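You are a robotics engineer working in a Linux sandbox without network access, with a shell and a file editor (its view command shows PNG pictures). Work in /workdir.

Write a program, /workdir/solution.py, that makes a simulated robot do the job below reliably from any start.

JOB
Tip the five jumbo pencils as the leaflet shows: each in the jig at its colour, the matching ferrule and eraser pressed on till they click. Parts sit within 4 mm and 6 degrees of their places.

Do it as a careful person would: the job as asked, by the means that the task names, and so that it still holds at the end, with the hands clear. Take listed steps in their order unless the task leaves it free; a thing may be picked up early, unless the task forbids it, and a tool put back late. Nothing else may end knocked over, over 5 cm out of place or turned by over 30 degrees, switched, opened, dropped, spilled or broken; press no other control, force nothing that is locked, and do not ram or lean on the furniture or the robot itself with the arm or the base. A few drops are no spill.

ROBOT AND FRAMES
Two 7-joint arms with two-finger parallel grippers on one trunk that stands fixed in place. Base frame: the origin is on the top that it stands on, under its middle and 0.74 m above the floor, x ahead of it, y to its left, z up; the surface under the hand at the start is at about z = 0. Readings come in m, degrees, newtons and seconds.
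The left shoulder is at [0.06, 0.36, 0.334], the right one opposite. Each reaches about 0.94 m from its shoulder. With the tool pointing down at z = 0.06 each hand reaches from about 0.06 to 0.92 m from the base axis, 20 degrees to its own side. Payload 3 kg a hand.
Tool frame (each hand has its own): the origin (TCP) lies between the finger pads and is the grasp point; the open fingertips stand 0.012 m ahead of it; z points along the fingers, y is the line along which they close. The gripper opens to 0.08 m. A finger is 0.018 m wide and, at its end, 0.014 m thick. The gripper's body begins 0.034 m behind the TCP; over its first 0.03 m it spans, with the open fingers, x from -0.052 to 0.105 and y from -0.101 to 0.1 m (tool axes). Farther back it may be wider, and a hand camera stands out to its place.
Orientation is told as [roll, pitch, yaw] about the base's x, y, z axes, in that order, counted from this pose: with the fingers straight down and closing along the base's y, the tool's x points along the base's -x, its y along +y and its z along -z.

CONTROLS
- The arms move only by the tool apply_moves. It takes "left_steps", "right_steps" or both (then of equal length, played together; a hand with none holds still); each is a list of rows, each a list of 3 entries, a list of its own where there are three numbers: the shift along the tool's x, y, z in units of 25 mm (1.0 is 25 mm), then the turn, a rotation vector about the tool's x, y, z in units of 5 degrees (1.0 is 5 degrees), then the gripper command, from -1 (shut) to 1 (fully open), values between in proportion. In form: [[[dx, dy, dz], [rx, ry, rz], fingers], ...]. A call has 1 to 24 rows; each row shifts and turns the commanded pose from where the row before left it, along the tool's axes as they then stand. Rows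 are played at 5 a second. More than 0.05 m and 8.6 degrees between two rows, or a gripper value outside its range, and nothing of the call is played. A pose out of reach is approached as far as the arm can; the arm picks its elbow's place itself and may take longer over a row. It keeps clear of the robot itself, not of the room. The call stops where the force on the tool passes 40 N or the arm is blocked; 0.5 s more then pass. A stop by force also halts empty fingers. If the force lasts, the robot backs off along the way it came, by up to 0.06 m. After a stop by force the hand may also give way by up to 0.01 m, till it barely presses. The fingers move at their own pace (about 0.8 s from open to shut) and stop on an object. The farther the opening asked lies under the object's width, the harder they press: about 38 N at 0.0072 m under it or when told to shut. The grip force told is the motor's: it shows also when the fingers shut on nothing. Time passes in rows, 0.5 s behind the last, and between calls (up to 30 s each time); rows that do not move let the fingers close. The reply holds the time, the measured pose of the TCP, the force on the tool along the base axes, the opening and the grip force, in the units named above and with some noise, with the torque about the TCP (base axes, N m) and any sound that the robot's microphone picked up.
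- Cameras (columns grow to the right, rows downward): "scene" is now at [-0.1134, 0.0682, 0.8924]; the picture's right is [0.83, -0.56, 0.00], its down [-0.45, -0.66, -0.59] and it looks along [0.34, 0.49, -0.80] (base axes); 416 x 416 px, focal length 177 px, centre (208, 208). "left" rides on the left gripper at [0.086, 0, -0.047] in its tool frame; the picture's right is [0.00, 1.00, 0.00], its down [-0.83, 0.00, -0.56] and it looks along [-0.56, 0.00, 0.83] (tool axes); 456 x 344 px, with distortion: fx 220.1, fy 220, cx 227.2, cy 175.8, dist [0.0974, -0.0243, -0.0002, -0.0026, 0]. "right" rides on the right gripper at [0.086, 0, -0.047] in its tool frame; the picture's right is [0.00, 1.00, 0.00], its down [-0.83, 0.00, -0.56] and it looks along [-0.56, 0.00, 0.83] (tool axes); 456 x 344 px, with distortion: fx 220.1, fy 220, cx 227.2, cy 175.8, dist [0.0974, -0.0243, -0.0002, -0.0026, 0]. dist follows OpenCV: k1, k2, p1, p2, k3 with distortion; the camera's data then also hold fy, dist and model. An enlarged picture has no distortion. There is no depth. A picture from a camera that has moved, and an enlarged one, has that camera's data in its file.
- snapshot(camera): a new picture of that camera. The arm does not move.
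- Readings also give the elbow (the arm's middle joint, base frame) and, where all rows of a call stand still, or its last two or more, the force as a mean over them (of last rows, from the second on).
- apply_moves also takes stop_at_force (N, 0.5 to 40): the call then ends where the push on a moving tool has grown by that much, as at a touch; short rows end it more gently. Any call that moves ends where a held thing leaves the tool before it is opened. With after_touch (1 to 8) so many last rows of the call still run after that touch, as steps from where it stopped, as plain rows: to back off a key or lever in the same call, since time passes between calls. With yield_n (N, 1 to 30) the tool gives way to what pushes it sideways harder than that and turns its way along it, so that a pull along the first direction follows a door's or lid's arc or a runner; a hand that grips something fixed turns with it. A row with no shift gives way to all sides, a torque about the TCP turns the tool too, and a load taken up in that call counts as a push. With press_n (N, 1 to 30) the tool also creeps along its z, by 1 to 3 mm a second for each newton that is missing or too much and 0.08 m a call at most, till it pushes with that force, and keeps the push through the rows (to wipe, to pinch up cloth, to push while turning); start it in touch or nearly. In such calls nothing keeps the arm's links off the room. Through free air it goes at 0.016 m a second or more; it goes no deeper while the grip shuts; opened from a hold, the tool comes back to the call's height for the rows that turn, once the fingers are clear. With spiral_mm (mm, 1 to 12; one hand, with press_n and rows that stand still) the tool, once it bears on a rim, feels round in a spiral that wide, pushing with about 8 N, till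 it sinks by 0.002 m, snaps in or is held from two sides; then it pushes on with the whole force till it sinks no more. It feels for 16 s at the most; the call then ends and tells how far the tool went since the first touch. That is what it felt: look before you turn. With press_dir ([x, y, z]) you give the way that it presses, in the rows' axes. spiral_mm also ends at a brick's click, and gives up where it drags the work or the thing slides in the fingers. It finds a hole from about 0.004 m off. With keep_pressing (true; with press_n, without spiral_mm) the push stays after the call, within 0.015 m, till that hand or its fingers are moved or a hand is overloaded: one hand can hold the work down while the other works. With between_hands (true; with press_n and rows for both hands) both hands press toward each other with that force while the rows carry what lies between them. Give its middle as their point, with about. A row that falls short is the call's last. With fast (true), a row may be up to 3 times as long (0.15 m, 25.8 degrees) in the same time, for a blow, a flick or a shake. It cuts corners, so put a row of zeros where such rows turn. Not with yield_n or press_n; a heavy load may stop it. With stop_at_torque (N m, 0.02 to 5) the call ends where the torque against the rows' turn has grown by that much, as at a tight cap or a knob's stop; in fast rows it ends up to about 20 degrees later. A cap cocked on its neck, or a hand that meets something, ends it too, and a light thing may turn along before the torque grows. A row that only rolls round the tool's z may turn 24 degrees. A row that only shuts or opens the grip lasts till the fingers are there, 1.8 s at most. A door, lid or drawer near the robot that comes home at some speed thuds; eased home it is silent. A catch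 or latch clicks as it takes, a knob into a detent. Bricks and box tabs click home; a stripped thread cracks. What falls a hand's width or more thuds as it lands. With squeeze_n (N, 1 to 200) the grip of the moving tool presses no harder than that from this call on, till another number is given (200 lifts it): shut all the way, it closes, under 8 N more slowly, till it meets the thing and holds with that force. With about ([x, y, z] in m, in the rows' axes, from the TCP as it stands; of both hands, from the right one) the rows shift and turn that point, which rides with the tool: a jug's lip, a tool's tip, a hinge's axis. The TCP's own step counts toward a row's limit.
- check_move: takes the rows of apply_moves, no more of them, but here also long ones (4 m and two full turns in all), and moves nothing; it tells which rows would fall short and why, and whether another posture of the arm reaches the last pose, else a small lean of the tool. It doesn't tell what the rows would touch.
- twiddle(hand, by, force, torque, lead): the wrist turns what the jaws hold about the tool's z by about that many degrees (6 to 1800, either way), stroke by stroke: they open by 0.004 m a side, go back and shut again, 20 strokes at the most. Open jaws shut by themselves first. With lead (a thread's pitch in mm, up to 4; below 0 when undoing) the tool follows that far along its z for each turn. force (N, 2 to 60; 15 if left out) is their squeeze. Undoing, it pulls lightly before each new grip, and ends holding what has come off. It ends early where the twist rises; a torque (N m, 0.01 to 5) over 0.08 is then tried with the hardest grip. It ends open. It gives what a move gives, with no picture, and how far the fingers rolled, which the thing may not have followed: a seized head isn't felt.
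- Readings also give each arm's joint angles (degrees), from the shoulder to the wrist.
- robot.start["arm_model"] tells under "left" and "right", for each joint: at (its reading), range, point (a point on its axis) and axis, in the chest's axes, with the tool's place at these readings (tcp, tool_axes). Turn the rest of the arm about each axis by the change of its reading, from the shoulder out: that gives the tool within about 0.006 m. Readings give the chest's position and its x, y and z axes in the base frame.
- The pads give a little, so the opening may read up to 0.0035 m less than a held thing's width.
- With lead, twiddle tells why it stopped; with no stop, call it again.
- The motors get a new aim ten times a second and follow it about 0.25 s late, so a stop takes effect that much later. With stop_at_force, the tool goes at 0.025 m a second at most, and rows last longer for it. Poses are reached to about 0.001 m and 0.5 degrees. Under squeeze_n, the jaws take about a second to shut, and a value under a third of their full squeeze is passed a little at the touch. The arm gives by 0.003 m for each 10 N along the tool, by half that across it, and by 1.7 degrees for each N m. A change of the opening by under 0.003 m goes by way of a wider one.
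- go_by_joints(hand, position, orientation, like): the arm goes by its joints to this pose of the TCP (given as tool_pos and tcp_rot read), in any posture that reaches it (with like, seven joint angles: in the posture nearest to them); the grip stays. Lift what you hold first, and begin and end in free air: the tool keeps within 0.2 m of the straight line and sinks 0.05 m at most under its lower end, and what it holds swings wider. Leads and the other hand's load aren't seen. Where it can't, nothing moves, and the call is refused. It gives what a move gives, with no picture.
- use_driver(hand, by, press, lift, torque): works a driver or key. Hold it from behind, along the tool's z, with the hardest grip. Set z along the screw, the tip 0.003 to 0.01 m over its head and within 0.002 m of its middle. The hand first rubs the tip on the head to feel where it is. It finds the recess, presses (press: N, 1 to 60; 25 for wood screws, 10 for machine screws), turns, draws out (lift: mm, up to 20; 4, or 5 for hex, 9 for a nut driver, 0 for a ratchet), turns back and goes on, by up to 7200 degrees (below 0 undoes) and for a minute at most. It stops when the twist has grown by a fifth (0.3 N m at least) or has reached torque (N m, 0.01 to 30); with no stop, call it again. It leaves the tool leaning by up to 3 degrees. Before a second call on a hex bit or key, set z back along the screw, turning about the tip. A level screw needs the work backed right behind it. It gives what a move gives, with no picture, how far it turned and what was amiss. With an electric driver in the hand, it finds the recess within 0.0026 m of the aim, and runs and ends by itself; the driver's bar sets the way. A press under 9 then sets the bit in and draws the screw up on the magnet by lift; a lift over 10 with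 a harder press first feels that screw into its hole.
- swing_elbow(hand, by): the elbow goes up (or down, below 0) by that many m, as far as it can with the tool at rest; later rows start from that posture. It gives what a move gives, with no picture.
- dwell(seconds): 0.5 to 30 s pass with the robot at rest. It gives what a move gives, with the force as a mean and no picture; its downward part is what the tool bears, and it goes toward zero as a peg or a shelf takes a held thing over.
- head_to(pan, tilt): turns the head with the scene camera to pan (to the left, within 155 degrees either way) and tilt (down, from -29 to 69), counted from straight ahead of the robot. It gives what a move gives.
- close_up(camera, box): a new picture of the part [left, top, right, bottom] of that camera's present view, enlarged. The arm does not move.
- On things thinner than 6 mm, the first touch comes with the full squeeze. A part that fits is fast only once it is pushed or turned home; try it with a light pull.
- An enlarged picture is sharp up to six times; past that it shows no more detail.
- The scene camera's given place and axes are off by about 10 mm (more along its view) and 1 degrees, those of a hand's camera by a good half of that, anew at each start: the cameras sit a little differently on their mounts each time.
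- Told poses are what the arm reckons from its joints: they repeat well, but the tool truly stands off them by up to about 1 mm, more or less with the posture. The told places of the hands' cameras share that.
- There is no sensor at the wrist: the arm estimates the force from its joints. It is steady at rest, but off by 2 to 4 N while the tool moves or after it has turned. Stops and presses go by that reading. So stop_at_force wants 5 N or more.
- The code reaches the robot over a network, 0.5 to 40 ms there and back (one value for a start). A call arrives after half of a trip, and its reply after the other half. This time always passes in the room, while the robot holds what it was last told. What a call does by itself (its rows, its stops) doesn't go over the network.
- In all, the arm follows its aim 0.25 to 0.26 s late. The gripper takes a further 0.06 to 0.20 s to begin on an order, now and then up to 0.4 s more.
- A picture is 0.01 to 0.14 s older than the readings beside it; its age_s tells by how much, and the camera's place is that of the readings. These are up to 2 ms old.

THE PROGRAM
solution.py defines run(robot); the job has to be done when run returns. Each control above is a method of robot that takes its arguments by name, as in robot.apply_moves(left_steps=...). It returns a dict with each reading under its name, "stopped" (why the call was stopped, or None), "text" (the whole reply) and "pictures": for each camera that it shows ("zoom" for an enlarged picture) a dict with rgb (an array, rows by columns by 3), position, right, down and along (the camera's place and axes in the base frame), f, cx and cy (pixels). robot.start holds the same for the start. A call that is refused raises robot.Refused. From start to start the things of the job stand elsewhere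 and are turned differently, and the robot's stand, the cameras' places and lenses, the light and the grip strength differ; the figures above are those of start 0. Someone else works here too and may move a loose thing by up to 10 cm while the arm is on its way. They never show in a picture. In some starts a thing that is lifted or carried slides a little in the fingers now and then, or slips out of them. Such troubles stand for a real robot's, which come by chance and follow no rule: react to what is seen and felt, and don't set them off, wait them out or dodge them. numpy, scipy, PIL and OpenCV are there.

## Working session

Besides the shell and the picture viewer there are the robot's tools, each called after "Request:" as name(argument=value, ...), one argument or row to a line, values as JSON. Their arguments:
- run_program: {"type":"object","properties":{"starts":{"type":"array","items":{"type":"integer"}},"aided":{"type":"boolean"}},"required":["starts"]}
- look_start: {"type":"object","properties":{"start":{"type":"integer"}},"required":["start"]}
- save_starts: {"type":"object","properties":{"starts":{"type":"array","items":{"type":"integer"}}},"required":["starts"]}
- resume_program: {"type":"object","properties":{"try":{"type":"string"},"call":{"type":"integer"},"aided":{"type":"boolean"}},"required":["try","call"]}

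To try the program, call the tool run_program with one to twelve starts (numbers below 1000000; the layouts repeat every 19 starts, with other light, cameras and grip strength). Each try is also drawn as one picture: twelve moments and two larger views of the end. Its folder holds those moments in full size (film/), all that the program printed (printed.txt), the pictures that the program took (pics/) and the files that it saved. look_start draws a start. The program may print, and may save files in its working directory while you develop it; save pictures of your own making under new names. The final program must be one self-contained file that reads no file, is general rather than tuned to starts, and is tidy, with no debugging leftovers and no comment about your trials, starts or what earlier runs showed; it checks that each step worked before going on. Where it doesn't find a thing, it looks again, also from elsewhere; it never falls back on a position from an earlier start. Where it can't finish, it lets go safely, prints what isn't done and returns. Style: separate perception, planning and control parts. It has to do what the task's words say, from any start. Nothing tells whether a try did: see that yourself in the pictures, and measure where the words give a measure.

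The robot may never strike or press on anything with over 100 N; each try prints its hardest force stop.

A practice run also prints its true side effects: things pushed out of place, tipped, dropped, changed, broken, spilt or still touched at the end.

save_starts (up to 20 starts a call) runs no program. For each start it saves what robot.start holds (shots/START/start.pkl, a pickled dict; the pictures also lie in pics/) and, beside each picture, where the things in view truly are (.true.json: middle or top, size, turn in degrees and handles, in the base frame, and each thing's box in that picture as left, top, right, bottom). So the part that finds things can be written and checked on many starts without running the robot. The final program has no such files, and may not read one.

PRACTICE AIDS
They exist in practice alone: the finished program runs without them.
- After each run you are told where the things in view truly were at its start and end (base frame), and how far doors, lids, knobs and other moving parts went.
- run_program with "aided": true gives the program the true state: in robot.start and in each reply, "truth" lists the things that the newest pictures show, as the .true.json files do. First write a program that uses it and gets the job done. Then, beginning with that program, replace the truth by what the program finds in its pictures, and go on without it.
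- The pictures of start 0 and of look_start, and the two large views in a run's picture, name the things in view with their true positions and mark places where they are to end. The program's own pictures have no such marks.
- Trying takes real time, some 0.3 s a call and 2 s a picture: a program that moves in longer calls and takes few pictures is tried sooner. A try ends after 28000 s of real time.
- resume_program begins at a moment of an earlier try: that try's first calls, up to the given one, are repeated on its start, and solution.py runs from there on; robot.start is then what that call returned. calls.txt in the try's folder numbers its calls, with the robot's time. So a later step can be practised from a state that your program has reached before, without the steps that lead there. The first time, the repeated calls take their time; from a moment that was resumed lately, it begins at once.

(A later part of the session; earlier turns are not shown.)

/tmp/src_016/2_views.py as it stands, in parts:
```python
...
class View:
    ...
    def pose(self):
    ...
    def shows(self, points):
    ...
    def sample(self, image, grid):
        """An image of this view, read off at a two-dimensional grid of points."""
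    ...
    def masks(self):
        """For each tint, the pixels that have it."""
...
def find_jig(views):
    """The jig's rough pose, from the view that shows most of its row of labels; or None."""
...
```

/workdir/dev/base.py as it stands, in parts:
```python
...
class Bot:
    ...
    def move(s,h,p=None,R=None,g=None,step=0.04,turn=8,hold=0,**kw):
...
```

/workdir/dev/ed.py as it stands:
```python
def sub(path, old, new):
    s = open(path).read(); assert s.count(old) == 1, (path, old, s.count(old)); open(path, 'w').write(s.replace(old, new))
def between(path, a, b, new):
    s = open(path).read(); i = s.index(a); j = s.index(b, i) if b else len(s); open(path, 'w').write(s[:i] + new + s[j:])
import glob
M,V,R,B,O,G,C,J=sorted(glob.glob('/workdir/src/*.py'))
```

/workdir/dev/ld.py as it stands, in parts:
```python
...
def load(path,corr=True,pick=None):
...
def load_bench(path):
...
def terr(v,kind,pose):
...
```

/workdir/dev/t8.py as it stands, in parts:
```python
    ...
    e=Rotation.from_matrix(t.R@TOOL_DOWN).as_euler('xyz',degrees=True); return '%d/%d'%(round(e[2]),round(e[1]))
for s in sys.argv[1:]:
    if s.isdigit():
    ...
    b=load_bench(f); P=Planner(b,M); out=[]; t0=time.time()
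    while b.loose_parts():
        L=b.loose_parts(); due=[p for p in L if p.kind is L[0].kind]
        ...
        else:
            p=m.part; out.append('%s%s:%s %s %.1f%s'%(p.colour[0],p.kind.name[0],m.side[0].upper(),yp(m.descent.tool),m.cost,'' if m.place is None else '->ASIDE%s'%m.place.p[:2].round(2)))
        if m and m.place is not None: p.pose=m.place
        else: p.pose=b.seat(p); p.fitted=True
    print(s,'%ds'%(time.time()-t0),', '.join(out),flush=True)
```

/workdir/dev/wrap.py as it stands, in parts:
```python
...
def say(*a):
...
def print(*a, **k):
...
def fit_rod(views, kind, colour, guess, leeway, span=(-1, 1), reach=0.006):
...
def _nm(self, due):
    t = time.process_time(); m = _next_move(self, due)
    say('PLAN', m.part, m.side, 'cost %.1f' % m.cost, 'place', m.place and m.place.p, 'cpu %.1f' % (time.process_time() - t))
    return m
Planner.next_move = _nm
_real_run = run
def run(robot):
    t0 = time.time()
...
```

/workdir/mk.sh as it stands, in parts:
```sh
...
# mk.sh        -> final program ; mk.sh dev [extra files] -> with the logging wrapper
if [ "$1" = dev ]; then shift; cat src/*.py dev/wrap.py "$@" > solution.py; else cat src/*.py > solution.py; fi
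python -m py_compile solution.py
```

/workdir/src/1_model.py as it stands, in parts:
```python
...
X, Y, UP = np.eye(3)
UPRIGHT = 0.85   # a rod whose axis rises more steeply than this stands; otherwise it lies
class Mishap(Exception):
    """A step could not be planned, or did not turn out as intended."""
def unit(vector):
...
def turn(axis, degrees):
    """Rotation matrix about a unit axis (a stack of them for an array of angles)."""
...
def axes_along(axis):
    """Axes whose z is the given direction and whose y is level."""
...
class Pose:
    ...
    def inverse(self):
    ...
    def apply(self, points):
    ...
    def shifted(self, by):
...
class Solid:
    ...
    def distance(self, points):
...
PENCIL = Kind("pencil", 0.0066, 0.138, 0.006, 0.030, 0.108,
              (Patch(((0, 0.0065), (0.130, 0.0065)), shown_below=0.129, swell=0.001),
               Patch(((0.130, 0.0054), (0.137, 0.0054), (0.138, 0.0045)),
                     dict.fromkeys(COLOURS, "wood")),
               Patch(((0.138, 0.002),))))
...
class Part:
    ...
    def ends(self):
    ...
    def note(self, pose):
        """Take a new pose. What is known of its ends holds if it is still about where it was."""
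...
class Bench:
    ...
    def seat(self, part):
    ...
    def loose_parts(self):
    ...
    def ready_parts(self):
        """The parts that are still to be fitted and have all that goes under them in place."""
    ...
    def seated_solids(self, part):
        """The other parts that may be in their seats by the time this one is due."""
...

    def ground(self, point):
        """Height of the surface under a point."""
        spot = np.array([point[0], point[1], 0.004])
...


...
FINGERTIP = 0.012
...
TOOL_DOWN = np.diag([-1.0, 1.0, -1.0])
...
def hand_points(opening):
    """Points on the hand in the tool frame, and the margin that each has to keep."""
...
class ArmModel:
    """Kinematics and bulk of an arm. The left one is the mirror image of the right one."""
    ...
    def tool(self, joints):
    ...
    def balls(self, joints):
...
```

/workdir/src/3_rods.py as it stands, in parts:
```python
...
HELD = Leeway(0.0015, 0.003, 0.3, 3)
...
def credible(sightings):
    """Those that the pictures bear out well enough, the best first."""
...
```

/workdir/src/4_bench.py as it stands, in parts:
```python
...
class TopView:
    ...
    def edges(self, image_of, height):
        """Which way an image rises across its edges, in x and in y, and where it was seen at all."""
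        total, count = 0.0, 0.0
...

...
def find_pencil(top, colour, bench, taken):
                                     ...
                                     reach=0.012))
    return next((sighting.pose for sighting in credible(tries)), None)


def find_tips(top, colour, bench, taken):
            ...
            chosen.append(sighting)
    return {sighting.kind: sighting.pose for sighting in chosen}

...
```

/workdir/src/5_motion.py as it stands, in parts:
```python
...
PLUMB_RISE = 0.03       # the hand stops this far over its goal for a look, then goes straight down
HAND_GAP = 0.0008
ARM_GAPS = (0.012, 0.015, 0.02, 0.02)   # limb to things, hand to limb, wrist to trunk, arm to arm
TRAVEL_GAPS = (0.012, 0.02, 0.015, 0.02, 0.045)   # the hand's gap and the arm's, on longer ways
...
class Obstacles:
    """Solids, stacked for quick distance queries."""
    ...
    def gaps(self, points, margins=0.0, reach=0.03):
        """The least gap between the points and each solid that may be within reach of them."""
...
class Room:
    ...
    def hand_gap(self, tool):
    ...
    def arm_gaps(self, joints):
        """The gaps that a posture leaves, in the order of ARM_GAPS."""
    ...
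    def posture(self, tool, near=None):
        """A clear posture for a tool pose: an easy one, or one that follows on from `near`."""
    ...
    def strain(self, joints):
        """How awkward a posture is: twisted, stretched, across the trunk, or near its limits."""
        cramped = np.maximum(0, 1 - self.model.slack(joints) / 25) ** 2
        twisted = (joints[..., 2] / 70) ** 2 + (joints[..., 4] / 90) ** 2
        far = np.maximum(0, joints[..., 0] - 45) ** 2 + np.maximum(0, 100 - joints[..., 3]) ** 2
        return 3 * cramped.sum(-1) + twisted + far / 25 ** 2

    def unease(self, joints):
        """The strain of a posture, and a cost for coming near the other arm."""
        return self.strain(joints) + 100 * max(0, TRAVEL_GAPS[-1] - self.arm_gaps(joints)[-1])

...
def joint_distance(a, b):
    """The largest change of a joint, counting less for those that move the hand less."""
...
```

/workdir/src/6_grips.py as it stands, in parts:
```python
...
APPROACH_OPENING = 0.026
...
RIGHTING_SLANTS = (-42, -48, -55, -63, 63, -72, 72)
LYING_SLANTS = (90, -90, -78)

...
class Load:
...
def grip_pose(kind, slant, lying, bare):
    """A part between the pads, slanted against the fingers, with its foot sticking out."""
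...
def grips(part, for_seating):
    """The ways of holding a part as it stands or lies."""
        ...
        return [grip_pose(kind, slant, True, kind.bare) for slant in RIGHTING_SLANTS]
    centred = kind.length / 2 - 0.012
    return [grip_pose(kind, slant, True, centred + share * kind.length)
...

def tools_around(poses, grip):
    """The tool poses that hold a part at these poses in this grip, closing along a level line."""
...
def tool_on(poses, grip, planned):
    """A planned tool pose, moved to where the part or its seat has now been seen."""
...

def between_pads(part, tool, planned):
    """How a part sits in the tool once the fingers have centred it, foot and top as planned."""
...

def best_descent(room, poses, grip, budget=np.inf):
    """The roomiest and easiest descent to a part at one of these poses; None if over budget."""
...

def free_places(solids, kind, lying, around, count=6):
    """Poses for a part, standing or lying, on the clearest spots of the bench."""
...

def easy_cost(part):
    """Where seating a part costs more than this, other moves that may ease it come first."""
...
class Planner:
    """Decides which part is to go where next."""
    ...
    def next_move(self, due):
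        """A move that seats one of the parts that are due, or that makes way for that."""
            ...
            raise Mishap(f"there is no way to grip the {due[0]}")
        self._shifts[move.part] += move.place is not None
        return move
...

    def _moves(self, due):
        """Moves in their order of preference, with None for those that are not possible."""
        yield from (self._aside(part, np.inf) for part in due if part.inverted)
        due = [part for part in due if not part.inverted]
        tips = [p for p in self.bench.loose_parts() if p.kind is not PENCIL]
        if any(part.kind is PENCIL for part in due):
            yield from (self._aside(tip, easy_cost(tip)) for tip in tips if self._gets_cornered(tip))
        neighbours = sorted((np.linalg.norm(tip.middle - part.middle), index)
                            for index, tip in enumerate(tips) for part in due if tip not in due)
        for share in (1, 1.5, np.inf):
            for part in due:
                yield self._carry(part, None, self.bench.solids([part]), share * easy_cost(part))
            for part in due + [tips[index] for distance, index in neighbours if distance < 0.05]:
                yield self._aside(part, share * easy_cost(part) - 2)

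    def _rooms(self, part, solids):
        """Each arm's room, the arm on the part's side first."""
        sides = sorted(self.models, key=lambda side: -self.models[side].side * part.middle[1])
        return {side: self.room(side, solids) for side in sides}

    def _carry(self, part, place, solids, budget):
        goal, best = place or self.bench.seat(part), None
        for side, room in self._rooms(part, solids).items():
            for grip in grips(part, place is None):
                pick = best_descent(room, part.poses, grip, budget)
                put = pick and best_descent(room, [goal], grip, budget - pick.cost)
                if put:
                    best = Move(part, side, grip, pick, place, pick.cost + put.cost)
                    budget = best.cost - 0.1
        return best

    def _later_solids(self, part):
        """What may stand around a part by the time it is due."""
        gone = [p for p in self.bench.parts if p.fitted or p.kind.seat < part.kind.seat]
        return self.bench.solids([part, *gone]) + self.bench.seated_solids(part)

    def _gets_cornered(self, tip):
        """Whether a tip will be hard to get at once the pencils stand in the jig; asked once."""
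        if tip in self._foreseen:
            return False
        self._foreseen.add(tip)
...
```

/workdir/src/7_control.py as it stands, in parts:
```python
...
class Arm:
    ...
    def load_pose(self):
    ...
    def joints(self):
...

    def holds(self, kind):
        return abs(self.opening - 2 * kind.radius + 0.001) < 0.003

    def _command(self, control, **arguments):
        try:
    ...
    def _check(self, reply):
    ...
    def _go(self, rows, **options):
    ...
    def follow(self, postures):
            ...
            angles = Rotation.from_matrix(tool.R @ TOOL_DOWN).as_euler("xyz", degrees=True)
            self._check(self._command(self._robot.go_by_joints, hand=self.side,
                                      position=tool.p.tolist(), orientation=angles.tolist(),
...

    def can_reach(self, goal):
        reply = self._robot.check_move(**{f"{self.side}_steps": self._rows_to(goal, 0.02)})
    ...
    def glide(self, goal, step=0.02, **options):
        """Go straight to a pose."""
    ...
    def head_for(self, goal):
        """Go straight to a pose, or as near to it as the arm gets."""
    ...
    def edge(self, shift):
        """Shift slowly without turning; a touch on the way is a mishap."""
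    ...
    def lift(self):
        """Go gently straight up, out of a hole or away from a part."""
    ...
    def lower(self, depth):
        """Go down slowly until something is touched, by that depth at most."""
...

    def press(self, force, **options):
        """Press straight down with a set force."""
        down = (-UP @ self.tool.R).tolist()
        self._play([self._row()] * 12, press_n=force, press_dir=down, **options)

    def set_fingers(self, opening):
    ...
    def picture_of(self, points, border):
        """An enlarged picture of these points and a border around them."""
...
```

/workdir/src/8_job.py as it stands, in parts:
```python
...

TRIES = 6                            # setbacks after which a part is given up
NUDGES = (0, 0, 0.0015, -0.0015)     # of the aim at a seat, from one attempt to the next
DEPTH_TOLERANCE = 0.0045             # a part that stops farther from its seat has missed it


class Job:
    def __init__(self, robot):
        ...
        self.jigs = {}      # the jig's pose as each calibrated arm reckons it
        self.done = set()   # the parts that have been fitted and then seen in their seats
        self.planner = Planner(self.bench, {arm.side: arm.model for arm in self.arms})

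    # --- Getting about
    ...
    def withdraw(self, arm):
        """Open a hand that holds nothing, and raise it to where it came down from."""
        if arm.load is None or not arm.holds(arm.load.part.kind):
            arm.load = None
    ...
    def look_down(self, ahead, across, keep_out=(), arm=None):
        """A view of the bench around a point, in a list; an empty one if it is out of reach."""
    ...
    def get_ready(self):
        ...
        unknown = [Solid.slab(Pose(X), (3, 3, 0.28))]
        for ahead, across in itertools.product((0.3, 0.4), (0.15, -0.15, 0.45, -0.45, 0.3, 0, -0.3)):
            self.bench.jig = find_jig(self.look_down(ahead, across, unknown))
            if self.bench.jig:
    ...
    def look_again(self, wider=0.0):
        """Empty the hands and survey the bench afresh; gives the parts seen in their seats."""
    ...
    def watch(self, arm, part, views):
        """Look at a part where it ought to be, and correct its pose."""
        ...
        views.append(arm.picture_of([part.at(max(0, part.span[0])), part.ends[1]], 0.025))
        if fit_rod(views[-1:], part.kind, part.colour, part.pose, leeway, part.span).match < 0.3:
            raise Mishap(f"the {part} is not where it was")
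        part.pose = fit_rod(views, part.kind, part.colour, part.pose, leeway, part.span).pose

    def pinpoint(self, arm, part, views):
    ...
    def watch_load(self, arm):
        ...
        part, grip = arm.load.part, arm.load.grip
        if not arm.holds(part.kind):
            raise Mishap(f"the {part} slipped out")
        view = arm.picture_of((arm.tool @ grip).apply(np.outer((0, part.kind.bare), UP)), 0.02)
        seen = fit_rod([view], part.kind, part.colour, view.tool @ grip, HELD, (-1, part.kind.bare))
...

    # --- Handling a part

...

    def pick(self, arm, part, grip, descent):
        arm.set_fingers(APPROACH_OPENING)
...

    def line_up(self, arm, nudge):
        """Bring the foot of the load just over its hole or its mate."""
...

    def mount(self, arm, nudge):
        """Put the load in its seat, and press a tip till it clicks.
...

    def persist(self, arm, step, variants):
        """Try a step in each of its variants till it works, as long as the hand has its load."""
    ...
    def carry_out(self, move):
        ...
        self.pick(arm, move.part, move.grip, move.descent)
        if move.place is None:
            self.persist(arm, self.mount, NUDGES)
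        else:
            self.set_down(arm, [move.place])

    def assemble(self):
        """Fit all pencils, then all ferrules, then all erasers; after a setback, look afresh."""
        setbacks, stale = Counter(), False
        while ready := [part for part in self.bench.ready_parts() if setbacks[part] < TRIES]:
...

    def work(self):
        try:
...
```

View /workdir/pics/m.png

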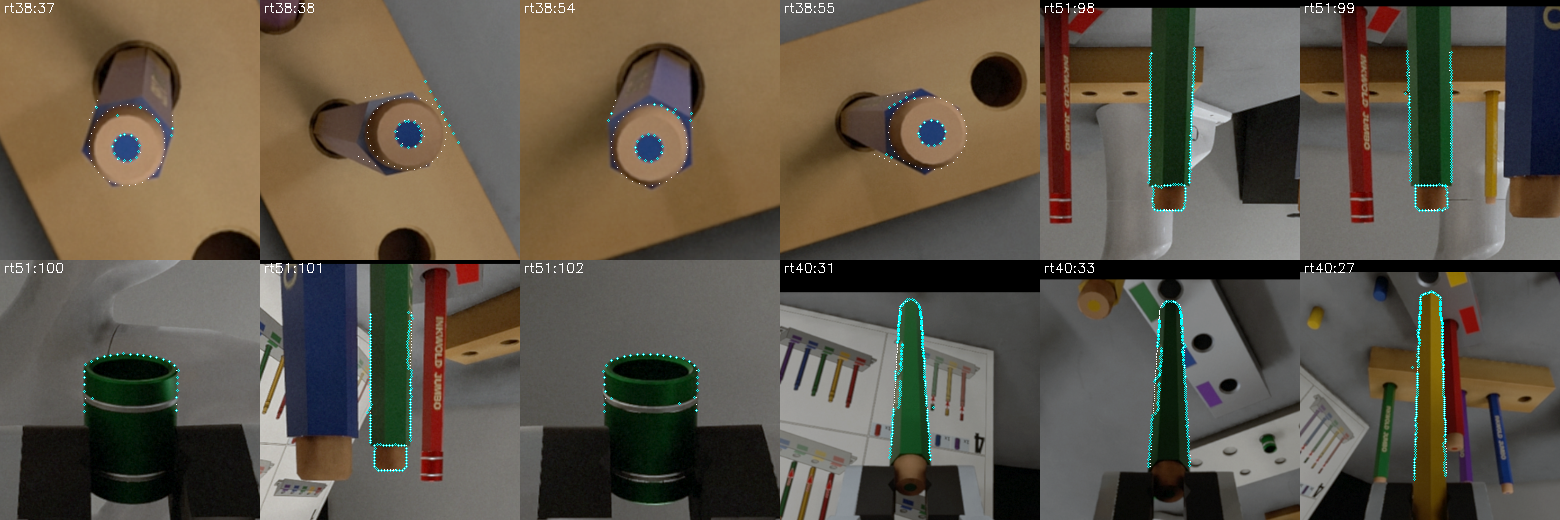

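```bash
cd /workdir && sed -n 1169,1171p runs/021_start51/calls.txt | cut -c1-400
```

```text
1169 944.4 s apply_moves
1170 946.3 s apply_moves
1171 947.2 s apply_moves
```

```bash
cd /workdir && cat > dev/t16.py <<'EOF'
exec(open('dev/ld.py').read())
for r in sys.argv[1:]:
    V=load('runs/'+r,True,lambda D:[d for d in D if d['tag']=='held' and d['kind']=='pencil'][:16])
    for v in V:
        g=Pose(*v.d['guess']); o=[]
        for s in (0,0.008,0.016,0.024):
            f=fit_rod([v],PENCIL,v.d['colour'],g.shifted(-UP*s),HELD); o.append('%.2f %s'%(f.match,terr(v,PENCIL,f.pose)[0][::2]))
        print(r[-2:],v.d['colour'][0],round(v.opening*1000,1),'pitch %d'%Rotation.from_matrix(v.tool.R@TOOL_DOWN).as_euler('xyz',degrees=True)[1],terr(v,PENCIL,g)[0][::2],' | '.join(o))
EOF
python dev/t16.py 021_start40 021_start38
```

```text
40 r 13.0 pitch 0 [0.3 0.4] 0.87 [-0.1  0.3] | 0.85 [-1.8 -6.7] | 0.77 [ -2.  -12.7] | 0.63 [ -2.1 -22.6]
40 r 13.0 pitch 0 [-1.4  0.6] 0.90 [-1.5  0.6] | 0.86 [-3.  -6.4] | 0.82 [ -4.6 -13.4] | 0.56 [ -1.8 -23.4]
40 y 13.0 pitch -24 [-4.3 -0.3] 0.90 [-1.2 -1.7] | 0.93 [ -4.3 -10.5] | 0.92 [ -4.9 -11.7] | 0.75 [ -2.8 -18.4]
40 y 13.0 pitch -24 [-2.5 -2.3] 0.94 [-2.6 -2. ] | 0.89 [-4.8 -8.6] | 0.77 [ -2.4 -17.5] | 0.67 [ -2.5 -24.6]
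40 g 9.4 pitch 0 [ 0.  26.4] 0.74 [ 4.2 24.4] | 0.78 [ 2.9 17. ] | 0.69 [1.3 8.7] | 0.80 [-0.4  0. ]
40 g 9.4 pitch -3 [ 4.9 24.3] 0.76 [ 5.3 23.1] | 0.80 [ 3.8 17. ] | 0.73 [ 2.2 10.7] | 0.70 [0.2 1.2]
40 g 9.4 pitch -3 [ 6.6 22.9] 0.69 [ 7.1 22.2] | 0.72 [ 5.4 14.4] | 0.72 [2.9 1.7] | 0.61 [4.8 0.4]
40 g 9.4 pitch -3 [ 6.5 22.7] 0.48 [ 6.3 23.6] | 0.51 [ 4.6 16.3] | 0.35 [8.2 1.9] | 0.35 [7.9 0.7]
40 g 9.4 pitch -3 [ 5.4 22.7] 0.71 [ 5.1 23.1] | 0.73 [ 3.4 15.7] | 0.54 [5.6 2.2] | 0.55 [5.  1.2]
40 g 9.4 pitch -3 [ 6.5 23.2] 0.28 [ 5.6 22.7] | 0.24 [ 6.  10.5] | 0.32 [4.5 2.1] | 0.32 [3.8 1.2]
40 p 13.0 pitch -11 [ 0.7 -0.2] 0.83 [-0.2  0.4] | 0.82 [-2.1 -6.3] | 0.60 [  0.8 -15.3] | 0.50 [  0.8 -24.4]
40 p 13.0 pitch -12 [0.2 0.2] 0.63 [ 0.2 -0.2] | 0.64 [-1.7 -7.1] | 0.45 [ -0.6 -15.8] | 0.40 [ -0.4 -25. ]
40 b 11.3 pitch -11 [-0.1  0.3] 0.74 [-1.4  1.7] | 0.61 [ 1.2 -7.6] | 0.51 [  0.9 -16.4] | 0.49 [  1.1 -23.9]
40 b 11.3 pitch -12 [-0.6  1.4] 0.74 [-0.5  2.2] | 0.66 [-2.5 -4.6] | 0.45 [  1.2 -15.5] | 0.47 [  1.2 -23.6]
40 g 12.2 pitch 0 [-0.1 -1.8] 0.94 [-0.  -1.9] | 0.86 [-0.4 -5. ] | 0.11 [ -0.1 -17. ] | 0.02 [ -0.1 -24.8]
40 g 10.6 pitch 0 [0.  5.3] 0.89 [0.4 0.6] | 0.72 [-0.1 -2.6] | 0.46 [-0.4 -6.1] | 0.09 [  0.  -18.8]
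38 r 12.9 pitch 11 [ 0.2 -0.9] 0.89 [ 0.2 -1.3] | 0.81 [-1.2 -7.8] | 0.75 [ -2.3 -12.1] | 0.51 [  0.7 -25.6]
38 r 12.9 pitch 11 [-0.5 -0.8] 0.92 [-0.7 -1.7] | 0.93 [-1.8 -3.3] | 0.77 [ -3.1 -12.2] | 0.53 [ -0.4 -25.5]
38 y 12.9 pitch 25 [-2.5 -0.6] 0.89 [-0.7 -1.1] | 0.88 [-2.2 -5.1] | 0.70 [ -2.3 -18.8] | 0.69 [ -3.7 -22.6]
38 y 12.9 pitch 24 [-1.4 -1. ] 0.91 [-1.1 -0.5] | 0.88 [-2.6 -4.1] | 0.65 [ -2.7 -18.9] | 0.61 [ -4.2 -22.6]
38 g 11.4 pitch 25 [ 0. -1.] 0.85 [-0.1 -0.9] | 0.76 [-1.5 -4.2] | 0.53 [ -1.6 -18.6] | 0.45 [ -3.  -22.3]
38 g 11.4 pitch 25 [-0.5 -1. ] 0.87 [-0.2 -0.7] | 0.79 [-1.6 -4.1] | 0.56 [ -1.6 -18.5] | 0.47 [ -3.1 -22.1]
38 p 11.2 pitch 38 [-2.5 -1.3] 0.93 [-1.  -3.1] | 0.84 [-1.9 -7. ] | 0.69 [ -3.2 -12.1] | 0.49 [ -4.4 -18.3]
38 p 11.2 pitch 38 [-1.2 -1.7] 0.93 [-0.5 -3. ] | 0.84 [-1.5 -7. ] | 0.68 [ -2.6 -12.2] | 0.52 [ -3.7 -18.8]
38 b 12.9 pitch -25 [ 0.3 -1.3] 0.85 [ 0.2 -1.6] | 0.86 [-2.  -7.6] | 0.67 [ -0.3 -17.3] | 0.57 [ -0.4 -25.3]
38 b 12.9 pitch -24 [-0.2 -1.4] 0.82 [-0.1 -1.5] | 0.84 [-2.3 -7.7] | 0.60 [ -0.3 -17.8] | 0.55 [ -0.2 -26.3]
```

```bash
cd /workdir && cat > dev/t16.py <<'EOF'
exec(open('dev/ld.py').read())
def slide_of(view,colour,pose):
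    heights=np.arange(0.095,0.136,0.0005)
    facing=unit(pose.inverse().apply(view.pose.p)*(1,1,0))*PENCIL.radius
    line=pose.apply(facing+np.outer(heights,UP))[None]
    paint,wood=(view.sample(view.masks[t],line)[0] for t in (colour,'wood'))
    return 0.130-heights[np.cumsum(paint-wood).argmax()],''.join('#' if p>.5 else 'w' if w>.5 else '.' for p,w in zip(paint[::2],wood[::2])),view.shows(line[0]).sum()//2
for r in sys.argv[1:]:
    V=load('runs/'+r,True,lambda D:[d for d in D if d['tag']=='held' and d['kind']=='pencil'][:16])
    for v in V[::1 if '40' in r else 2]:
        g=Pose(*v.d['guess']); s,t,n=slide_of(v,v.d['colour'],g)
        print(r[-2:],v.d['colour'][0],'pitch %3d'%Rotation.from_matrix(v.tool.R@TOOL_DOWN).as_euler('xyz',degrees=True)[1],'%5.1f %5.1f'%(terr(v,PENCIL,g)[0][2],s*1000),t,n)
EOF
python dev/t16.py 021_start40 021_start38 021_start39 021_start43 021_start51
```

```text
40 r pitch   0   0.4  -6.0 ########################################## 35
40 r pitch   0   0.6  -6.0 ########################################## 35
40 y pitch -24  -0.3   8.5 ############################wwwwwwwwwwwwww 30
40 y pitch -24  -2.3  -6.0 ########################################## 30
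40 g pitch   0  26.4  26.5 #########wwwwwwwwwww##ww.................. 35
40 g pitch  -3  24.3  23.5 ############wwwwwwww........wwwwwwwwwwwwww 34
40 g pitch  -3  22.9  22.0 ##############wwwwwwww....w...w........... 35
40 g pitch  -3  22.7  21.0 ###############wwwwwwww................... 35
40 g pitch  -3  22.7  21.0 ###############wwwwwwwwww................. 35
40 g pitch  -3  23.2  21.5 ##############wwwwwwwwww.#ww.............. 35
40 p pitch -11  -0.2  -6.0 ########################################## 32
40 p pitch -12   0.2  -6.0 ########################################## 32
40 b pitch -11   0.3  -6.0 ########################################## 31
40 b pitch -12   1.4  -6.0 ########################################## 31
40 g pitch   0  -1.8  -6.0 ########################################## 27
40 g pitch   0   5.3  -6.0 ########################################## 27
38 r pitch  11  -0.9  -0.5 ####################################wwwwww 41
38 y pitch  25  -0.6  -0.5 #####################################wwwww 41
38 g pitch  25  -1.0  -1.5 #####################################wwwww 41
38 p pitch  38  -1.3   4.5 ###############################.wwwwwwwwww 41
38 b pitch -25  -1.3  -6.0 ########################################## 31
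39 r pitch -12  -0.2  -6.0 wwwwwwww##w############################### 33
39 y pitch -11  -0.4  -6.0 ########################################## 33
39 g pitch  12  -0.4  12.5 #######################.wwwwwwwwwwwww##### 40
39 b pitch   0  -0.7   0.5 ###################################....... 35
39 p pitch   0  -1.0  -6.0 ########################################## 35
43 r pitch   0   0.0  -6.0 ########################################## 33
43 y pitch -11  -0.1  -6.0 ########################################## 31
43 g pitch   0  -0.6  -6.0 ########################################## 34
43 b pitch  12  -0.7   0.5 ###################################wwwwwww 38
43 p pitch  11  -0.6  -0.5 ####################################.wwwww 38
51 r pitch -11   0.2  -6.0 ########################################## 32
51 g pitch  11  -0.3  -0.5 ####################################wwwwww 40
51 b pitch -24  -0.6  -6.0 ########################################## 30
51 p pitch -12   0.1  -6.0 wwwwwww.##.############################### 32
51 y pitch  47  -0.8  35.0 wwwwwwwwwwwwwwwwwwwwwwwwwwwwwwwwwwwwwwwww# 41
51 y pitch   0   0.1  -6.0 ########################################## 35
```

```bash
cd /workdir && cp -r src /tmp/src_021 && python - <<'EOF'
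exec(open('dev/ed.py').read())
# ---- model
sub(M,'''    def ground(self, point):
''','''    def rested(self, kind, pose):
        """A part's pose, raised if it was seen lower than the surface under it allows."""
        middle = pose.apply(UP * kind.length / 2)
        if pose.R[2, 2] > UPRIGHT:
            return pose.shifted(UP * max(0, -pose.p[2]))
        return pose.shifted(UP * np.clip(self.ground(middle) + kind.radius - middle[2], 0, 0.004))

    def ground(self, point):
''')
# ---- motion
sub(O,"ARM_GAPS = (0.012, 0.015, 0.02, 0.02)  ","ARM_GAPS = (0.012, 0.015, 0.02, 0.038) ")
sub(O,'''        far = np.maximum(0, joints[..., 0] - 45) ** 2 + np.maximum(0, 100 - joints[..., 3]) ** 2
        return 3 * cramped.sum(-1) + twisted + far / 25 ** 2
''','''        beyond = np.maximum(0, (joints[..., [0, 3, 5]] - (45, 100, 20)) * (1, -1, -1) / 25) ** 2
        return 3 * cramped.sum(-1) + twisted + beyond.sum(-1)
''')
sub(O,'"""How awkward a posture is: twisted, stretched, across the trunk, or near its limits."""','"""How awkward a posture is: near its limits, twisted, across, stretched or folded."""')
sub(O,"100 * max(0, TRAVEL_GAPS[-1] - self.arm_gaps(joints)[-1])","100 * max(0, 0.055 - self.arm_gaps(joints)[-1])")
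# ---- grips
sub(G,"LYING_SLANTS = (90, -90, -78)","LYING_SLANTS = (90, -78, 78, -63, 63, -48, 48)")
between(G,"    centred = kind.length / 2 - 0.012","def tools_around",'''    return list(fetching_grips(kind))


def fetching_grips(kind):
    """Grips that only serve to shift a lying part: a tip may also be held askew or end to end."""
    middle = Pose(UP * kind.length / 2)
    spread, step = (0.035, 180) if kind is PENCIL else (0.005, 30)
    for slant, offset in itertools.product(LYING_SLANTS, (0, spread, -spread)):
        at_middle = grip_pose(kind, slant, True, kind.length / 2 - 0.012 + offset) @ middle
        if kind is PENCIL or abs(at_middle.p[0]) < 0.007 and at_middle.p[2] < 0.01:
            yield from (Pose(at_middle.p, at_middle.R @ skew) @ middle.inverse()
                        for skew in turn(X, range(0, 360, step)))


def is_askew(grip):
    return abs(grip.R[1, 2]) > 0.2


def opening_for(grip):
    """How wide the fingers stand while they pass a part."""
    return APPROACH_OPENING + 0.008 * is_askew(grip)


''')
between(G,"def between_pads","def best_descent",'''def between_pads(part, tool, opening, planned):
    """How a part sits in the tool once the fingers have centred it, foot and top as planned."""
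    middle, axis = tool.inverse().apply(part.middle) * (1, 0, 1), part.axis @ tool.R
    askew = opening > 2 * part.kind.radius + 0.002
    axis = unit(axis * (1, askew, 1)) * np.sign(axis @ planned.R[:, 2])
    level = unit(np.cross(axis, planned.R[:, 0]))
    return Pose(middle - axis * part.kind.length / 2,
                np.column_stack([np.cross(level, axis), level, axis]))


''')
between(G,"def free_places","def easy_cost",'''def free_places(solids, kind, lying, around, count=9):
    """Poses for a part, standing or lying, on the clearest spots of the bench."""
    obstacles = Obstacles(solids)
    spots = [np.array([x, around[1] + y, 0.0])
             for x in np.arange(0.18, 0.47, 0.02) for y in np.arange(-0.5, 0.5, 0.02)]

    def room_at(spot):
        low, high = (obstacles.gaps((spot + UP * height)[None], reach=0.17).min(initial=0.17)
                     for height in (0.005, 0.1))
        return min(low - kind.length / 2, 0.4 * high) - 0.03 * np.linalg.norm(spot - around)

    chosen = []
    for spot in sorted(spots, key=room_at, reverse=True):
        if len(chosen) < count and all(np.linalg.norm(spot - other) > 0.09 for other in chosen):
            chosen.append(spot)
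    poses = [Pose(spot) for spot in chosen]
    if lying:
        poses = [Pose(spot + UP * kind.radius - axis * kind.length / 2, axes_along(axis))
                 for spot in chosen for axis in turn(UP, range(0, 360, 30)) @ X]
    spine = np.outer(np.linspace(0, kind.length, 12), UP)
    return [pose for pose in poses if obstacles.gaps(pose.apply(spine)).min(initial=1) > 0.02]


@dataclass
class Move:
    """A part to pick, by which arm and how, and the places to leave it at (none for its seat)."""
    part: Part
    side: str
    grip: Pose
    descent: Descent
    cost: float
    places: list = None


''')
sub(G,"self._shifts[move.part] += move.place is not None","self._shifts[move.part] += bool(move.places)")
between(G,"    def _moves(self, due):",None,'''    def _moves(self, due):
        """Moves in their order of preference, with None for those that are not possible."""
        yield from (self._aside(part, np.inf) for part in due if part.inverted)
        due = [part for part in due if not part.inverted]
        tips = [p for p in self.bench.loose_parts() if p.kind is not PENCIL]
        if any(part.kind is PENCIL for part in due):
            for tip in filter(self._gets_cornered, tips):
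                yield self._aside(tip, easy_cost(tip))
        neighbours = sorted((np.linalg.norm(tip.middle - part.middle), index)
                            for index, tip in enumerate(tips) for part in due if tip not in due)
        for share in (1, 1.5, np.inf):
            for part in due:
                yield self._seating(part, self.bench.solids([part]), share * easy_cost(part))
            for part in due + [tips[index] for distance, index in neighbours if distance < 0.05]:
                yield self._aside(part, share * easy_cost(part) - 2)

    def _picks(self, part, for_seating, solids, budget):
        """The easiest beginnings of a move."""
        poses, picks = part.poses if for_seating else part.poses[:1], []
        for side, grip in itertools.product(self.models, grips(part, for_seating)):
            room, doubt = self.room(side, solids, opening_for(grip)), 3 * is_askew(grip)
            if descent := best_descent(room, poses, grip, budget - doubt):
                picks.append(Move(part, side, grip, descent, descent.cost + doubt))
                budget = budget if for_seating else min(budget, picks[-1].cost + 3)
        return sorted(picks, key=lambda pick: pick.cost)[:14]

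    def _complete(self, picks, places, solids, budget):
        """The easiest whole move that begins with one of these picks; None if over budget."""
        best = None
        for pick in picks:
            room = self.room(pick.side, solids, opening_for(pick.grip))
            goals = places or [self.bench.seat(pick.part)]
            if put := best_descent(room, goals, pick.grip, budget - pick.cost):
                best = replace(pick, cost=pick.cost + put.cost, places=places)
                budget = best.cost - 0.1
        return best

    def _seating(self, part, solids, budget):
        return self._complete(self._picks(part, True, solids, budget), None, solids, budget)

    def _later_solids(self, part):
        """What may stand around a part by the time it is due."""
        gone = [p for p in self.bench.parts if p.fitted or p.kind.seat < part.kind.seat]
        return self.bench.solids([part, *gone]) + self.bench.seated_solids(part)

    def _gets_cornered(self, tip):
        """Whether a tip will be hard to get at once the pencils stand in the jig; asked once."""
        if tip in self._foreseen:
            return False
        self._foreseen.add(tip)
        return self._seating(tip, self._later_solids(tip), easy_cost(tip)) is None

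    def _rated_places(self, part):
        """Free places for a part, each with the cost of seating the part from there."""
        there = [replace(part, pose=place)
                 for place in self.places(part, part.inverted or not part.upright)]
        costs = {moved.pose: np.inf for moved in there}
        for side, sample in itertools.product(self.models, there[:1]):
            room = self.room(side, self._later_solids(part))
            puts = {grip: put.cost for grip in grips(sample, True)
                    if (put := best_descent(room, [self.bench.seat(part)], grip))}
            for grip, moved in itertools.product(sorted(puts, key=puts.get)[:5:2], there):
                if pick := best_descent(room, moved.poses, grip, costs[moved.pose] - puts[grip]):
                    costs[moved.pose] = pick.cost + puts[grip]
        return costs

    def _aside(self, part, budget):
        """A move to a free place from which the part is easy to seat."""
        if self._shifts[part] >= (1 if np.isfinite(budget) else 6):
            return None
        solids = self.bench.solids([part])
        picks = self._picks(part, False, solids, budget)
        costs = self._rated_places(part) if picks else {}
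        least = min(costs.values(), default=0)
        choices = ([place for place in costs if costs[place] <= least + slack]
                   for slack in (1.5, 4, budget))
        return next(filter(None, (self._complete(picks, places, solids, budget)
                                  for places in choices if places)), None)
''')
EOF
grep -n "sense\|\.poses" src/*.py | cut -c1-150
```

```text
src/1_model.py:161:    sense: int = 0   # a tip's ends look alike, yet one alone clicks: its foot (1), its top (-1)
src/1_model.py:176:        return self.upright and self.sense < 0
src/1_model.py:204:        if self.kind is PENCIL or self.sense:
src/1_model.py:205:            return [both[int(self.sense < 0)]]
src/1_model.py:212:        self.sense *= round(now.axis @ self.axis) if stayed else 0
src/1_model.py:412:        sense = np.repeat([1, -1], len(rows))
src/1_model.py:416:        sixth = np.degrees(sense * np.arccos(fold) - np.arctan2(in_hand[:, 0], in_hand[:, 2]))
src/6_grips.py:195:        poses, picks = part.poses if for_seating else part.poses[:1], []
src/6_grips.py:239:                if pick := best_descent(room, moved.poses, grip, costs[moved.pose] - puts[grip]):
src/8_job.py:155:            goal = tool_on(part.poses, grip, descent.tool)
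src/8_job.py:229:        part.sense = 1 if part.fitted else -1
```

```bash
cd /workdir && python - <<'EOF'
exec(open('dev/ed.py').read())
sub(G,"askew = opening > 2 * part.kind.radius + 0.002","askew = opening > 2 * part.kind.radius + 0.001")
sub(B,"    return {sighting.kind: sighting.pose for sighting in chosen}","    return {sighting.kind: bench.rested(sighting.kind, sighting.pose) for sighting in chosen}")
sub(B,"    return next((sighting.pose for sighting in credible(tries)), None)","    return next((bench.rested(PENCIL, sighting.pose) for sighting in credible(tries)), None)")
sub(B,"in x and in y, and where it was seen at all.","in x and in y, and where it was seen.")
between(C,"    def holds(self, kind):","    def _command",'''    def holds(self, kind, grip):
        """Whether the opening is that of such a part in that grip."""
        widest = np.hypot(2 * kind.radius, kind.length * is_askew(grip))
        return 2 * kind.radius - 0.005 < self.opening < widest + 0.002

    def has_load(self):
        return self.load is not None and self.holds(self.load.part.kind, self.load.grip)

''')
between(C,"            self._check(self._command(self._robot.go_by_joints","    def can_reach",'''            try:
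                reply = self._command(self._robot.go_by_joints, hand=self.side, like=joints.tolist(),
                                      position=tool.p.tolist(), orientation=angles.tolist())
            except Mishap:
                self._trace(joints)
            else:
                self._check(reply)
        self._go([])
        self.hover = self.tool

    def _trace(self, goal):
        """Lead the tool, step by step, along the way that it would take by the joints."""
        count = 2 + int(joint_distance(self.joints, goal) / 6)
        for joints in np.linspace(self.joints, goal, count)[1:]:
            self.glide(self.model.tool(joints))
            astray = self.model.balls(self.joints)[0] - self.model.balls(joints)[0]
            if np.linalg.norm(astray[self.model.WRIST], axis=1).max() > 0.04:
                raise Mishap(f"the {self.side} arm strays from its way")

''')
sub(C,'''    def press(self, force, **options):''','''    def press(self, force):''')
sub(C,'''press_dir=down, **options)''','''press_dir=down)''')
between(J,"TRIES = 6","class Job",'''TRIES = 6                                  # setbacks after which a part is given up
NUDGES = (0, 0, 0.0015, -0.0015, 0.003, -0.003)   # of the aim at a seat, from attempt to attempt
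TENON_OPENING = 0.01                       # below this, the fingers hold a pencil by its bare end


''')
sub(J,'''        self.done = set()   # the parts that have been fitted and then seen in their seats
''','''        self.done = set()   # the parts that have been fitted and then seen in their seats
        self.setbacks = Counter()
''')
sub(J,"        if arm.load is None or not arm.holds(arm.load.part.kind):","        if not arm.has_load():")
sub(J,'''        for ahead, across in itertools.product((0.3, 0.4), (0.15, -0.15, 0.45, -0.45, 0.3, 0, -0.3)):
            self.bench.jig = find_jig(self.look_down(ahead, across, unknown))''','''        for spot in itertools.product((0.3, 0.4), (0.15, -0.15, 0.45, -0.45, 0.3, 0, -0.3)):
            self.bench.jig = find_jig(self.look_down(*spot, unknown))''')
sub(J,'''leeway, part.span).match < 0.3:
            raise Mishap(f"the {part} is not where it was")
        part.pose = fit_rod(views, part.kind, part.colour, part.pose, leeway, part.span).pose
''','''leeway, part.span).match < 0.18:
            raise Mishap(f"the {part} is not where it was")
        seen = fit_rod(views, part.kind, part.colour, part.pose, leeway, part.span)
        part.pose = self.bench.rested(part.kind, seen.pose)
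''')
between(J,"        if not arm.holds(part.kind):\n            raise Mishap(f\"the {part} slipped out\")\n        view","    # --- Handling",'''        if not arm.has_load():
            raise Mishap(f"the {part} slipped out")
        if part.kind is PENCIL and arm.opening < TENON_OPENING and arm.load_pose.R[2, 2] > UPRIGHT:
            grip = grip @ Pose(UP * (np.linalg.norm(grip.p) - PENCIL.length - 0.008))
        view = arm.picture_of((arm.tool @ grip).apply(np.outer((0, part.kind.bare), UP)), 0.02)
        seen = fit_rod([view], part.kind, part.colour, view.tool @ grip, HELD, (-1, part.kind.bare))
        if seen.match > 0.5:
            grip = between_pads(replace(part, pose=seen.pose), view.tool, arm.opening, grip)
        arm.load.grip = grip

''')
between(J,"    def pick(self","    def line_up",'''    def rise(self, arm):
        """Go back up from a descent that has served its purpose."""
        arm.head_for(arm.hover)
        self.planner.shunned.pop()

    def pick(self, arm, part, grip, descent):
        arm.set_fingers(opening_for(grip))
        self.hover(arm, descent)
        room, views = self.planner.room(arm.side, self.bench.solids([part]), arm.opening), []
        for look in (self.watch, self.pinpoint):
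            look(arm, part, views)
            goal = tool_on(part.poses, grip, descent.tool)
            if room.hand_gap(goal) < -0.002:
                raise Mishap(f"there is no room to grip the {part}")
            arm.glide(goal.shifted(UP * PLUMB_RISE))
        arm.edge(goal.p - arm.tool.p)
        arm.set_fingers(0)
        if not arm.holds(part.kind, grip):
            raise Mishap(f"the fingers missed the {part}")
        arm.load = Load(part, between_pads(part, arm.tool, arm.opening, grip))
        part.note(arm.load_pose)
        part.pose = None
        arm.lift()
        self.rise(arm)
        self.watch_load(arm)

    def carry(self, arm, goals):
        """Bring the load over the best of these goals; gives the tool's pose for that goal."""
        room = self.planner.room(arm.side, self.bench.solids(), opening_for(arm.load.grip))
        descent = best_descent(room, goals, arm.load.grip)
        if descent is None:
            raise Mishap(f"there is no room to put the {arm.load.part} down")
        self.hover(arm, descent)
        return descent.tool

    def let_go(self, arm, pose):
        """Leave the load at that pose, and see that it stays."""
        load, arm.load = arm.load, None
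        load.part.pose = pose
        arm.set_fingers(opening_for(load.grip))
        arm.lift()
        self.watch(arm, load.part, [])

''')
between(J,"    def mount(self","    def persist",'''    def check_depth(self, arm, seat):
        """A tip has to be right home; a pencil, which may have slid, has to be in its hole."""
        part = arm.load.part
        if not arm.has_load():
            raise Mishap(f"the {part} slipped out")
        short = arm.load_pose.p[2] - seat.p[2]
        if not -0.0045 < short < part.kind.entry - 0.0035:
            raise Mishap(f"the {part} did not go home")

    def thumb(self, arm, part):
        """Press on the top of a tip with the shut fingers."""
        arm.set_fingers(0)
        edges = arm.tool.apply([(x, 0, FINGERTIP) for x in (-0.008, 0.008)])
        arm.edge(part.ends[1] + UP * 0.005 - edges[edges[:, 2].argmin()])
        arm.lower(0.008)
        if not arm.clicked:
            arm.press(15)
        arm.lift()

    def mount(self, arm, nudge):
        """Put the load in its seat, and press a tip till it clicks.

        A tip that goes right home and stays silent is the wrong way up; it is left there, loose.
        """
        part, seat = arm.load.part, self.line_up(arm, nudge)
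        arm.clicked = False
        arm.lower(arm.load_pose.p[2] - seat.p[2] + 0.001)
        if not arm.clicked:
            self.check_depth(arm, seat)
            if part.kind is not PENCIL:
                arm.press(9)
        part.fitted = arm.clicked or part.kind is PENCIL
        self.let_go(arm, seat)
        if not part.fitted:
            self.thumb(arm, part)
            part.fitted, part.sense = arm.clicked, 1 if arm.clicked else -1
        self.rise(arm)

    def set_down(self, arm, places):
        goal = self.carry(arm, [place.shifted(UP * 0.004) for place in places])
        place = goal @ arm.load.grip
        self.watch_load(arm)
        arm.glide(tool_on([place], arm.load.grip, goal).shifted(UP * PLUMB_RISE))
        rest = 0 if place.R[2, 2] > UPRIGHT else arm.load.part.kind.radius
        arm.lower(arm.load_pose.p[2] - rest + 0.001)
        self.let_go(arm, arm.load_pose)
        self.rise(arm)

''')
sub(J,'''        if move.place is None:
            self.persist(arm, self.mount, NUDGES)
        else:
            self.set_down(arm, [move.place])
''','''        if move.places:
            self.set_down(arm, move.places)
        else:
            self.persist(arm, self.mount, NUDGES)
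''')
between(J,"        setbacks, stale = Counter(), False","    def work(self)",'''        setbacks, stale = self.setbacks, False
        while ready := [part for part in self.bench.ready_parts() if setbacks[part] < TRIES]:
            due = sorted((p for p in ready if p.kind is ready[0].kind), key=lambda p: setbacks[p])
            part, move = due[0], None
            try:
                if stale:
                    self.look_again(wider=0.07 * setbacks[part] if part.pose is None else 0)
                    stale = False
                    continue
                found = [p for p in due if p.pose is not None]
                if not found:
                    raise Mishap(f"the {part} has not been found")
                move = self.planner.next_move(found)
                part = move.part
                self.carry_out(move)
            except Mishap as mishap:
                print(f"Setback: {mishap}")
                setbacks[part] += 1 if move else 2
                stale = True

''')
sub('dev/wrap.py',"'place', m.place and m.place.p,","'place', m.places and m.places[0].p, 'askew' * bool(is_askew(m.grip)),")
sub('dev/wrap.py',"_real_run = run\n",'''_glide = Arm.glide
def _gl(self, goal, step=0.02, **o):
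    before = self.tool.p; _glide(self, goal, step, **o)
    if step < 0.01: say('   edge off', np.round((self.tool.p - goal.p) * 1000, 1), 'was', np.round((before - goal.p) * 1000, 1))
Arm.glide = _gl
_real_run = run
''')
s=open('dev/t8.py').read()
s=s.replace("'' if m.place is None else '->ASIDE%s'%m.place.p[:2].round(2)","'' if not m.places else '->ASIDE%s%s'%(pl(m).p[:2].round(2),'askew'*bool(is_askew(m.grip)))").replace("if m and m.place is not None: p.pose=m.place\n        else: p.pose=b.seat(p); p.fitted=True","if m and m.places: p.pose=pl(m)\n        elif m and not p.upright and not p.sense and p.kind is not PENCIL: p.pose=b.seat(p); p.sense=-1\n        else: p.pose=b.seat(p); p.fitted=True")
s=s.replace("for s in sys.argv","def pl(m): return best_descent(P.room(m.side,b.solids([m.part]),opening_for(m.grip)),m.places,m.grip).tool@m.grip\nfor s in sys.argv").replace("    while b.loose","    for p in b.loose_parts(): p.sense=-int(p.stacked)\n    while b.loose")
open('dev/t8.py','w').write(s)
EOF
(python dev/t8.py runs/021_start38/bench6.pkl runs/021_start39/bench5.pkl > /tmp/a.txt 2>&1 & python dev/t8.py runs/021_start51/bench15.pkl runs/021_start43/bench4.pkl > /tmp/b.txt 2>&1; wait); cat /tmp/a.txt /tmp/b.txt
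```

```text
runs/021_start38/bench6.pkl 28s pf:L 140/-55 4.4->ASIDE[0.31 0.87], pf:L 0/-18 4.2, ye:L -10/12 6.7, be:L -60/25 5.3, pe:R 180/-25 3.8, ge:L -129/-12 1.0->ASIDE[0.42 0.8 ], ge:L 90/27 6.0, ge:L -120/-42 4.6->ASIDE[0.31 0.87], ge:L 180/48 5.6, re:L -90/48 8.4
runs/021_start39/bench5.pkl 0s FAIL there is no way to grip the yellow eraser
runs/021_start51/bench15.pkl 32s ge:L -100/-12 6.0->ASIDE[0.38 0.5 ], yp:L -70/48 3.6->ASIDE[0.46 0.44], yp:L -80/-12 2.2, gf:R -120/-48 10.0->ASIDE[0.28 0.45], yf:L -110/12 2.0, gf:L 90/48 9.4, ye:L -90/-25 6.0, ge:L 20/12 1.7, FAIL there is no way to grip the red eraser
runs/021_start43/bench4.pkl 15s gf:L 180/-48 8.5->ASIDE[0.41 0.45], gf:L -30/48 4.3, re:R 40/0 4.6, ye:L -120/0 2.4, ge:L -130/12 2.8, pe:R 80/48 5.4, be:L -10/-25 7.2
```

```bash
cd /workdir && cat > dev/t9.py <<'EOF'
exec(open('dev/ld.py').read())
st=pickle.load(open(glob.glob('shots/*/start.pkl')[0],'rb'))
M={s:ArmModel(st['arm_model'][s],st['chest position']) for s in('left','right')}
def why(b,p,n=8):
    P=Planner(b,M)
    names=['mast']*3+['wall']*4+['jig']*2+['leaf']*len(b.leaflets)+['tray']*len(b.trays)+['clutter']*len(b.clutter)+[str(q) for q in b.parts if q.pose is not None and q is not p]
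    S=b.solids([p])
    print(p.middle.round(4),p.axis.round(2),'near:',[(n,round(float(s.distance(p.middle)),3),round(float(s.top),3)) for n,s in zip(names,S) if s.distance(p.middle)<0.06])
    o=[]
    for g in grips(p,False):
        for t in tools_around(p.poses[:1],g):
            if t.R[2,2]>0: continue
            pts,mg=hand_points(round(opening_for(g),3)); W=t.apply(pts); D=np.array([s.distance(W)-mg for s in S]+[W[:,2]-mg]); k,i=np.unravel_index(D.argmin(),D.shape)
            o.append((D[k,i],(names+['floor'])[k],pts[i].round(3),t,g))
    for d,nm,pt,t,g in sorted(o,key=lambda x:-x[0])[:n]:
        print('  %s %.1f'%(nm,d*1000),pt,Rotation.from_matrix(t.R@TOOL_DOWN).as_euler('xyz',degrees=True).round(),''.join(s[0].upper() for s in M if P.room(s,S,opening_for(g)).posture(t) is not None))
if __name__=='__main__':
  for a in sys.argv[1:]:
    r,n,name=a.split(':'); b=load_bench('runs/%s/bench%s.pkl'%(r,n))
    why(b,next(p for p in b.parts if p.colour[0]+p.kind.name[0]==name))
EOF
python dev/t9.py 021_start39:5:ye 021_start51:15:re
```

```text
[ 0.3094 -0.1534  0.0054] [-0.99  0.12 -0.01] near: [('jig', 0.049, 0.036), ('jig', 0.029, 0.009), ('tray', 0.004, 0.012)]
  tray -3.7 [-0.009  0.032  0.007] [  0.  42. -97.] 
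  tray -4.3 [ 0.009 -0.032  0.007] [ -0. -12.  83.] 
  purple ferrule -4.7 [-0.075  0.02  -0.13 ] [-0. -0. 83.] 
  tray -5.2 [ 0.009 -0.017  0.007] [-0. -0. 83.] 
  tray -5.2 [-0.009  0.017  0.007] [   0.    0. -127.] 
  tray -5.2 [ 0.009 -0.017  0.007] [-0. -0. 53.] 
  tray -5.2 [-0.009 -0.017  0.012] [  0. -12. -67.] 
  tray -5.2 [0.009 0.017 0.012] [ -0.  12. 113.] 
[ 0.4024 -0.0953  0.0046] [ 0.87 -0.5   0.01] near: [('leaf', 0.028, 0.282)]
  floor 1.5 [ 0.004 -0.032  0.012] [  0.   0. 180.] R
  floor 1.5 [ 0.004 -0.032  0.012] [  0.   0. 180.] R
  floor 1.5 [ 0.004 -0.032  0.012] [  0.   0. 180.] R
  leaf 0.0 [ 0.029 -0.1   -0.08 ] [  0. -12. 180.] 
  leaf -0.9 [0.009 0.032 0.012] [  0.  42. -90.] 
  purple pencil -1.7 [ 0.029 -0.1   -0.08 ] [  0.  12. -90.] 
  leaf -1.9 [-0.052 -0.005 -0.048] [-0. -0. 30.] 
  purple pencil -3.7 [ 0.085  0.012 -0.067] [ -0. -12.  -0.] 
```

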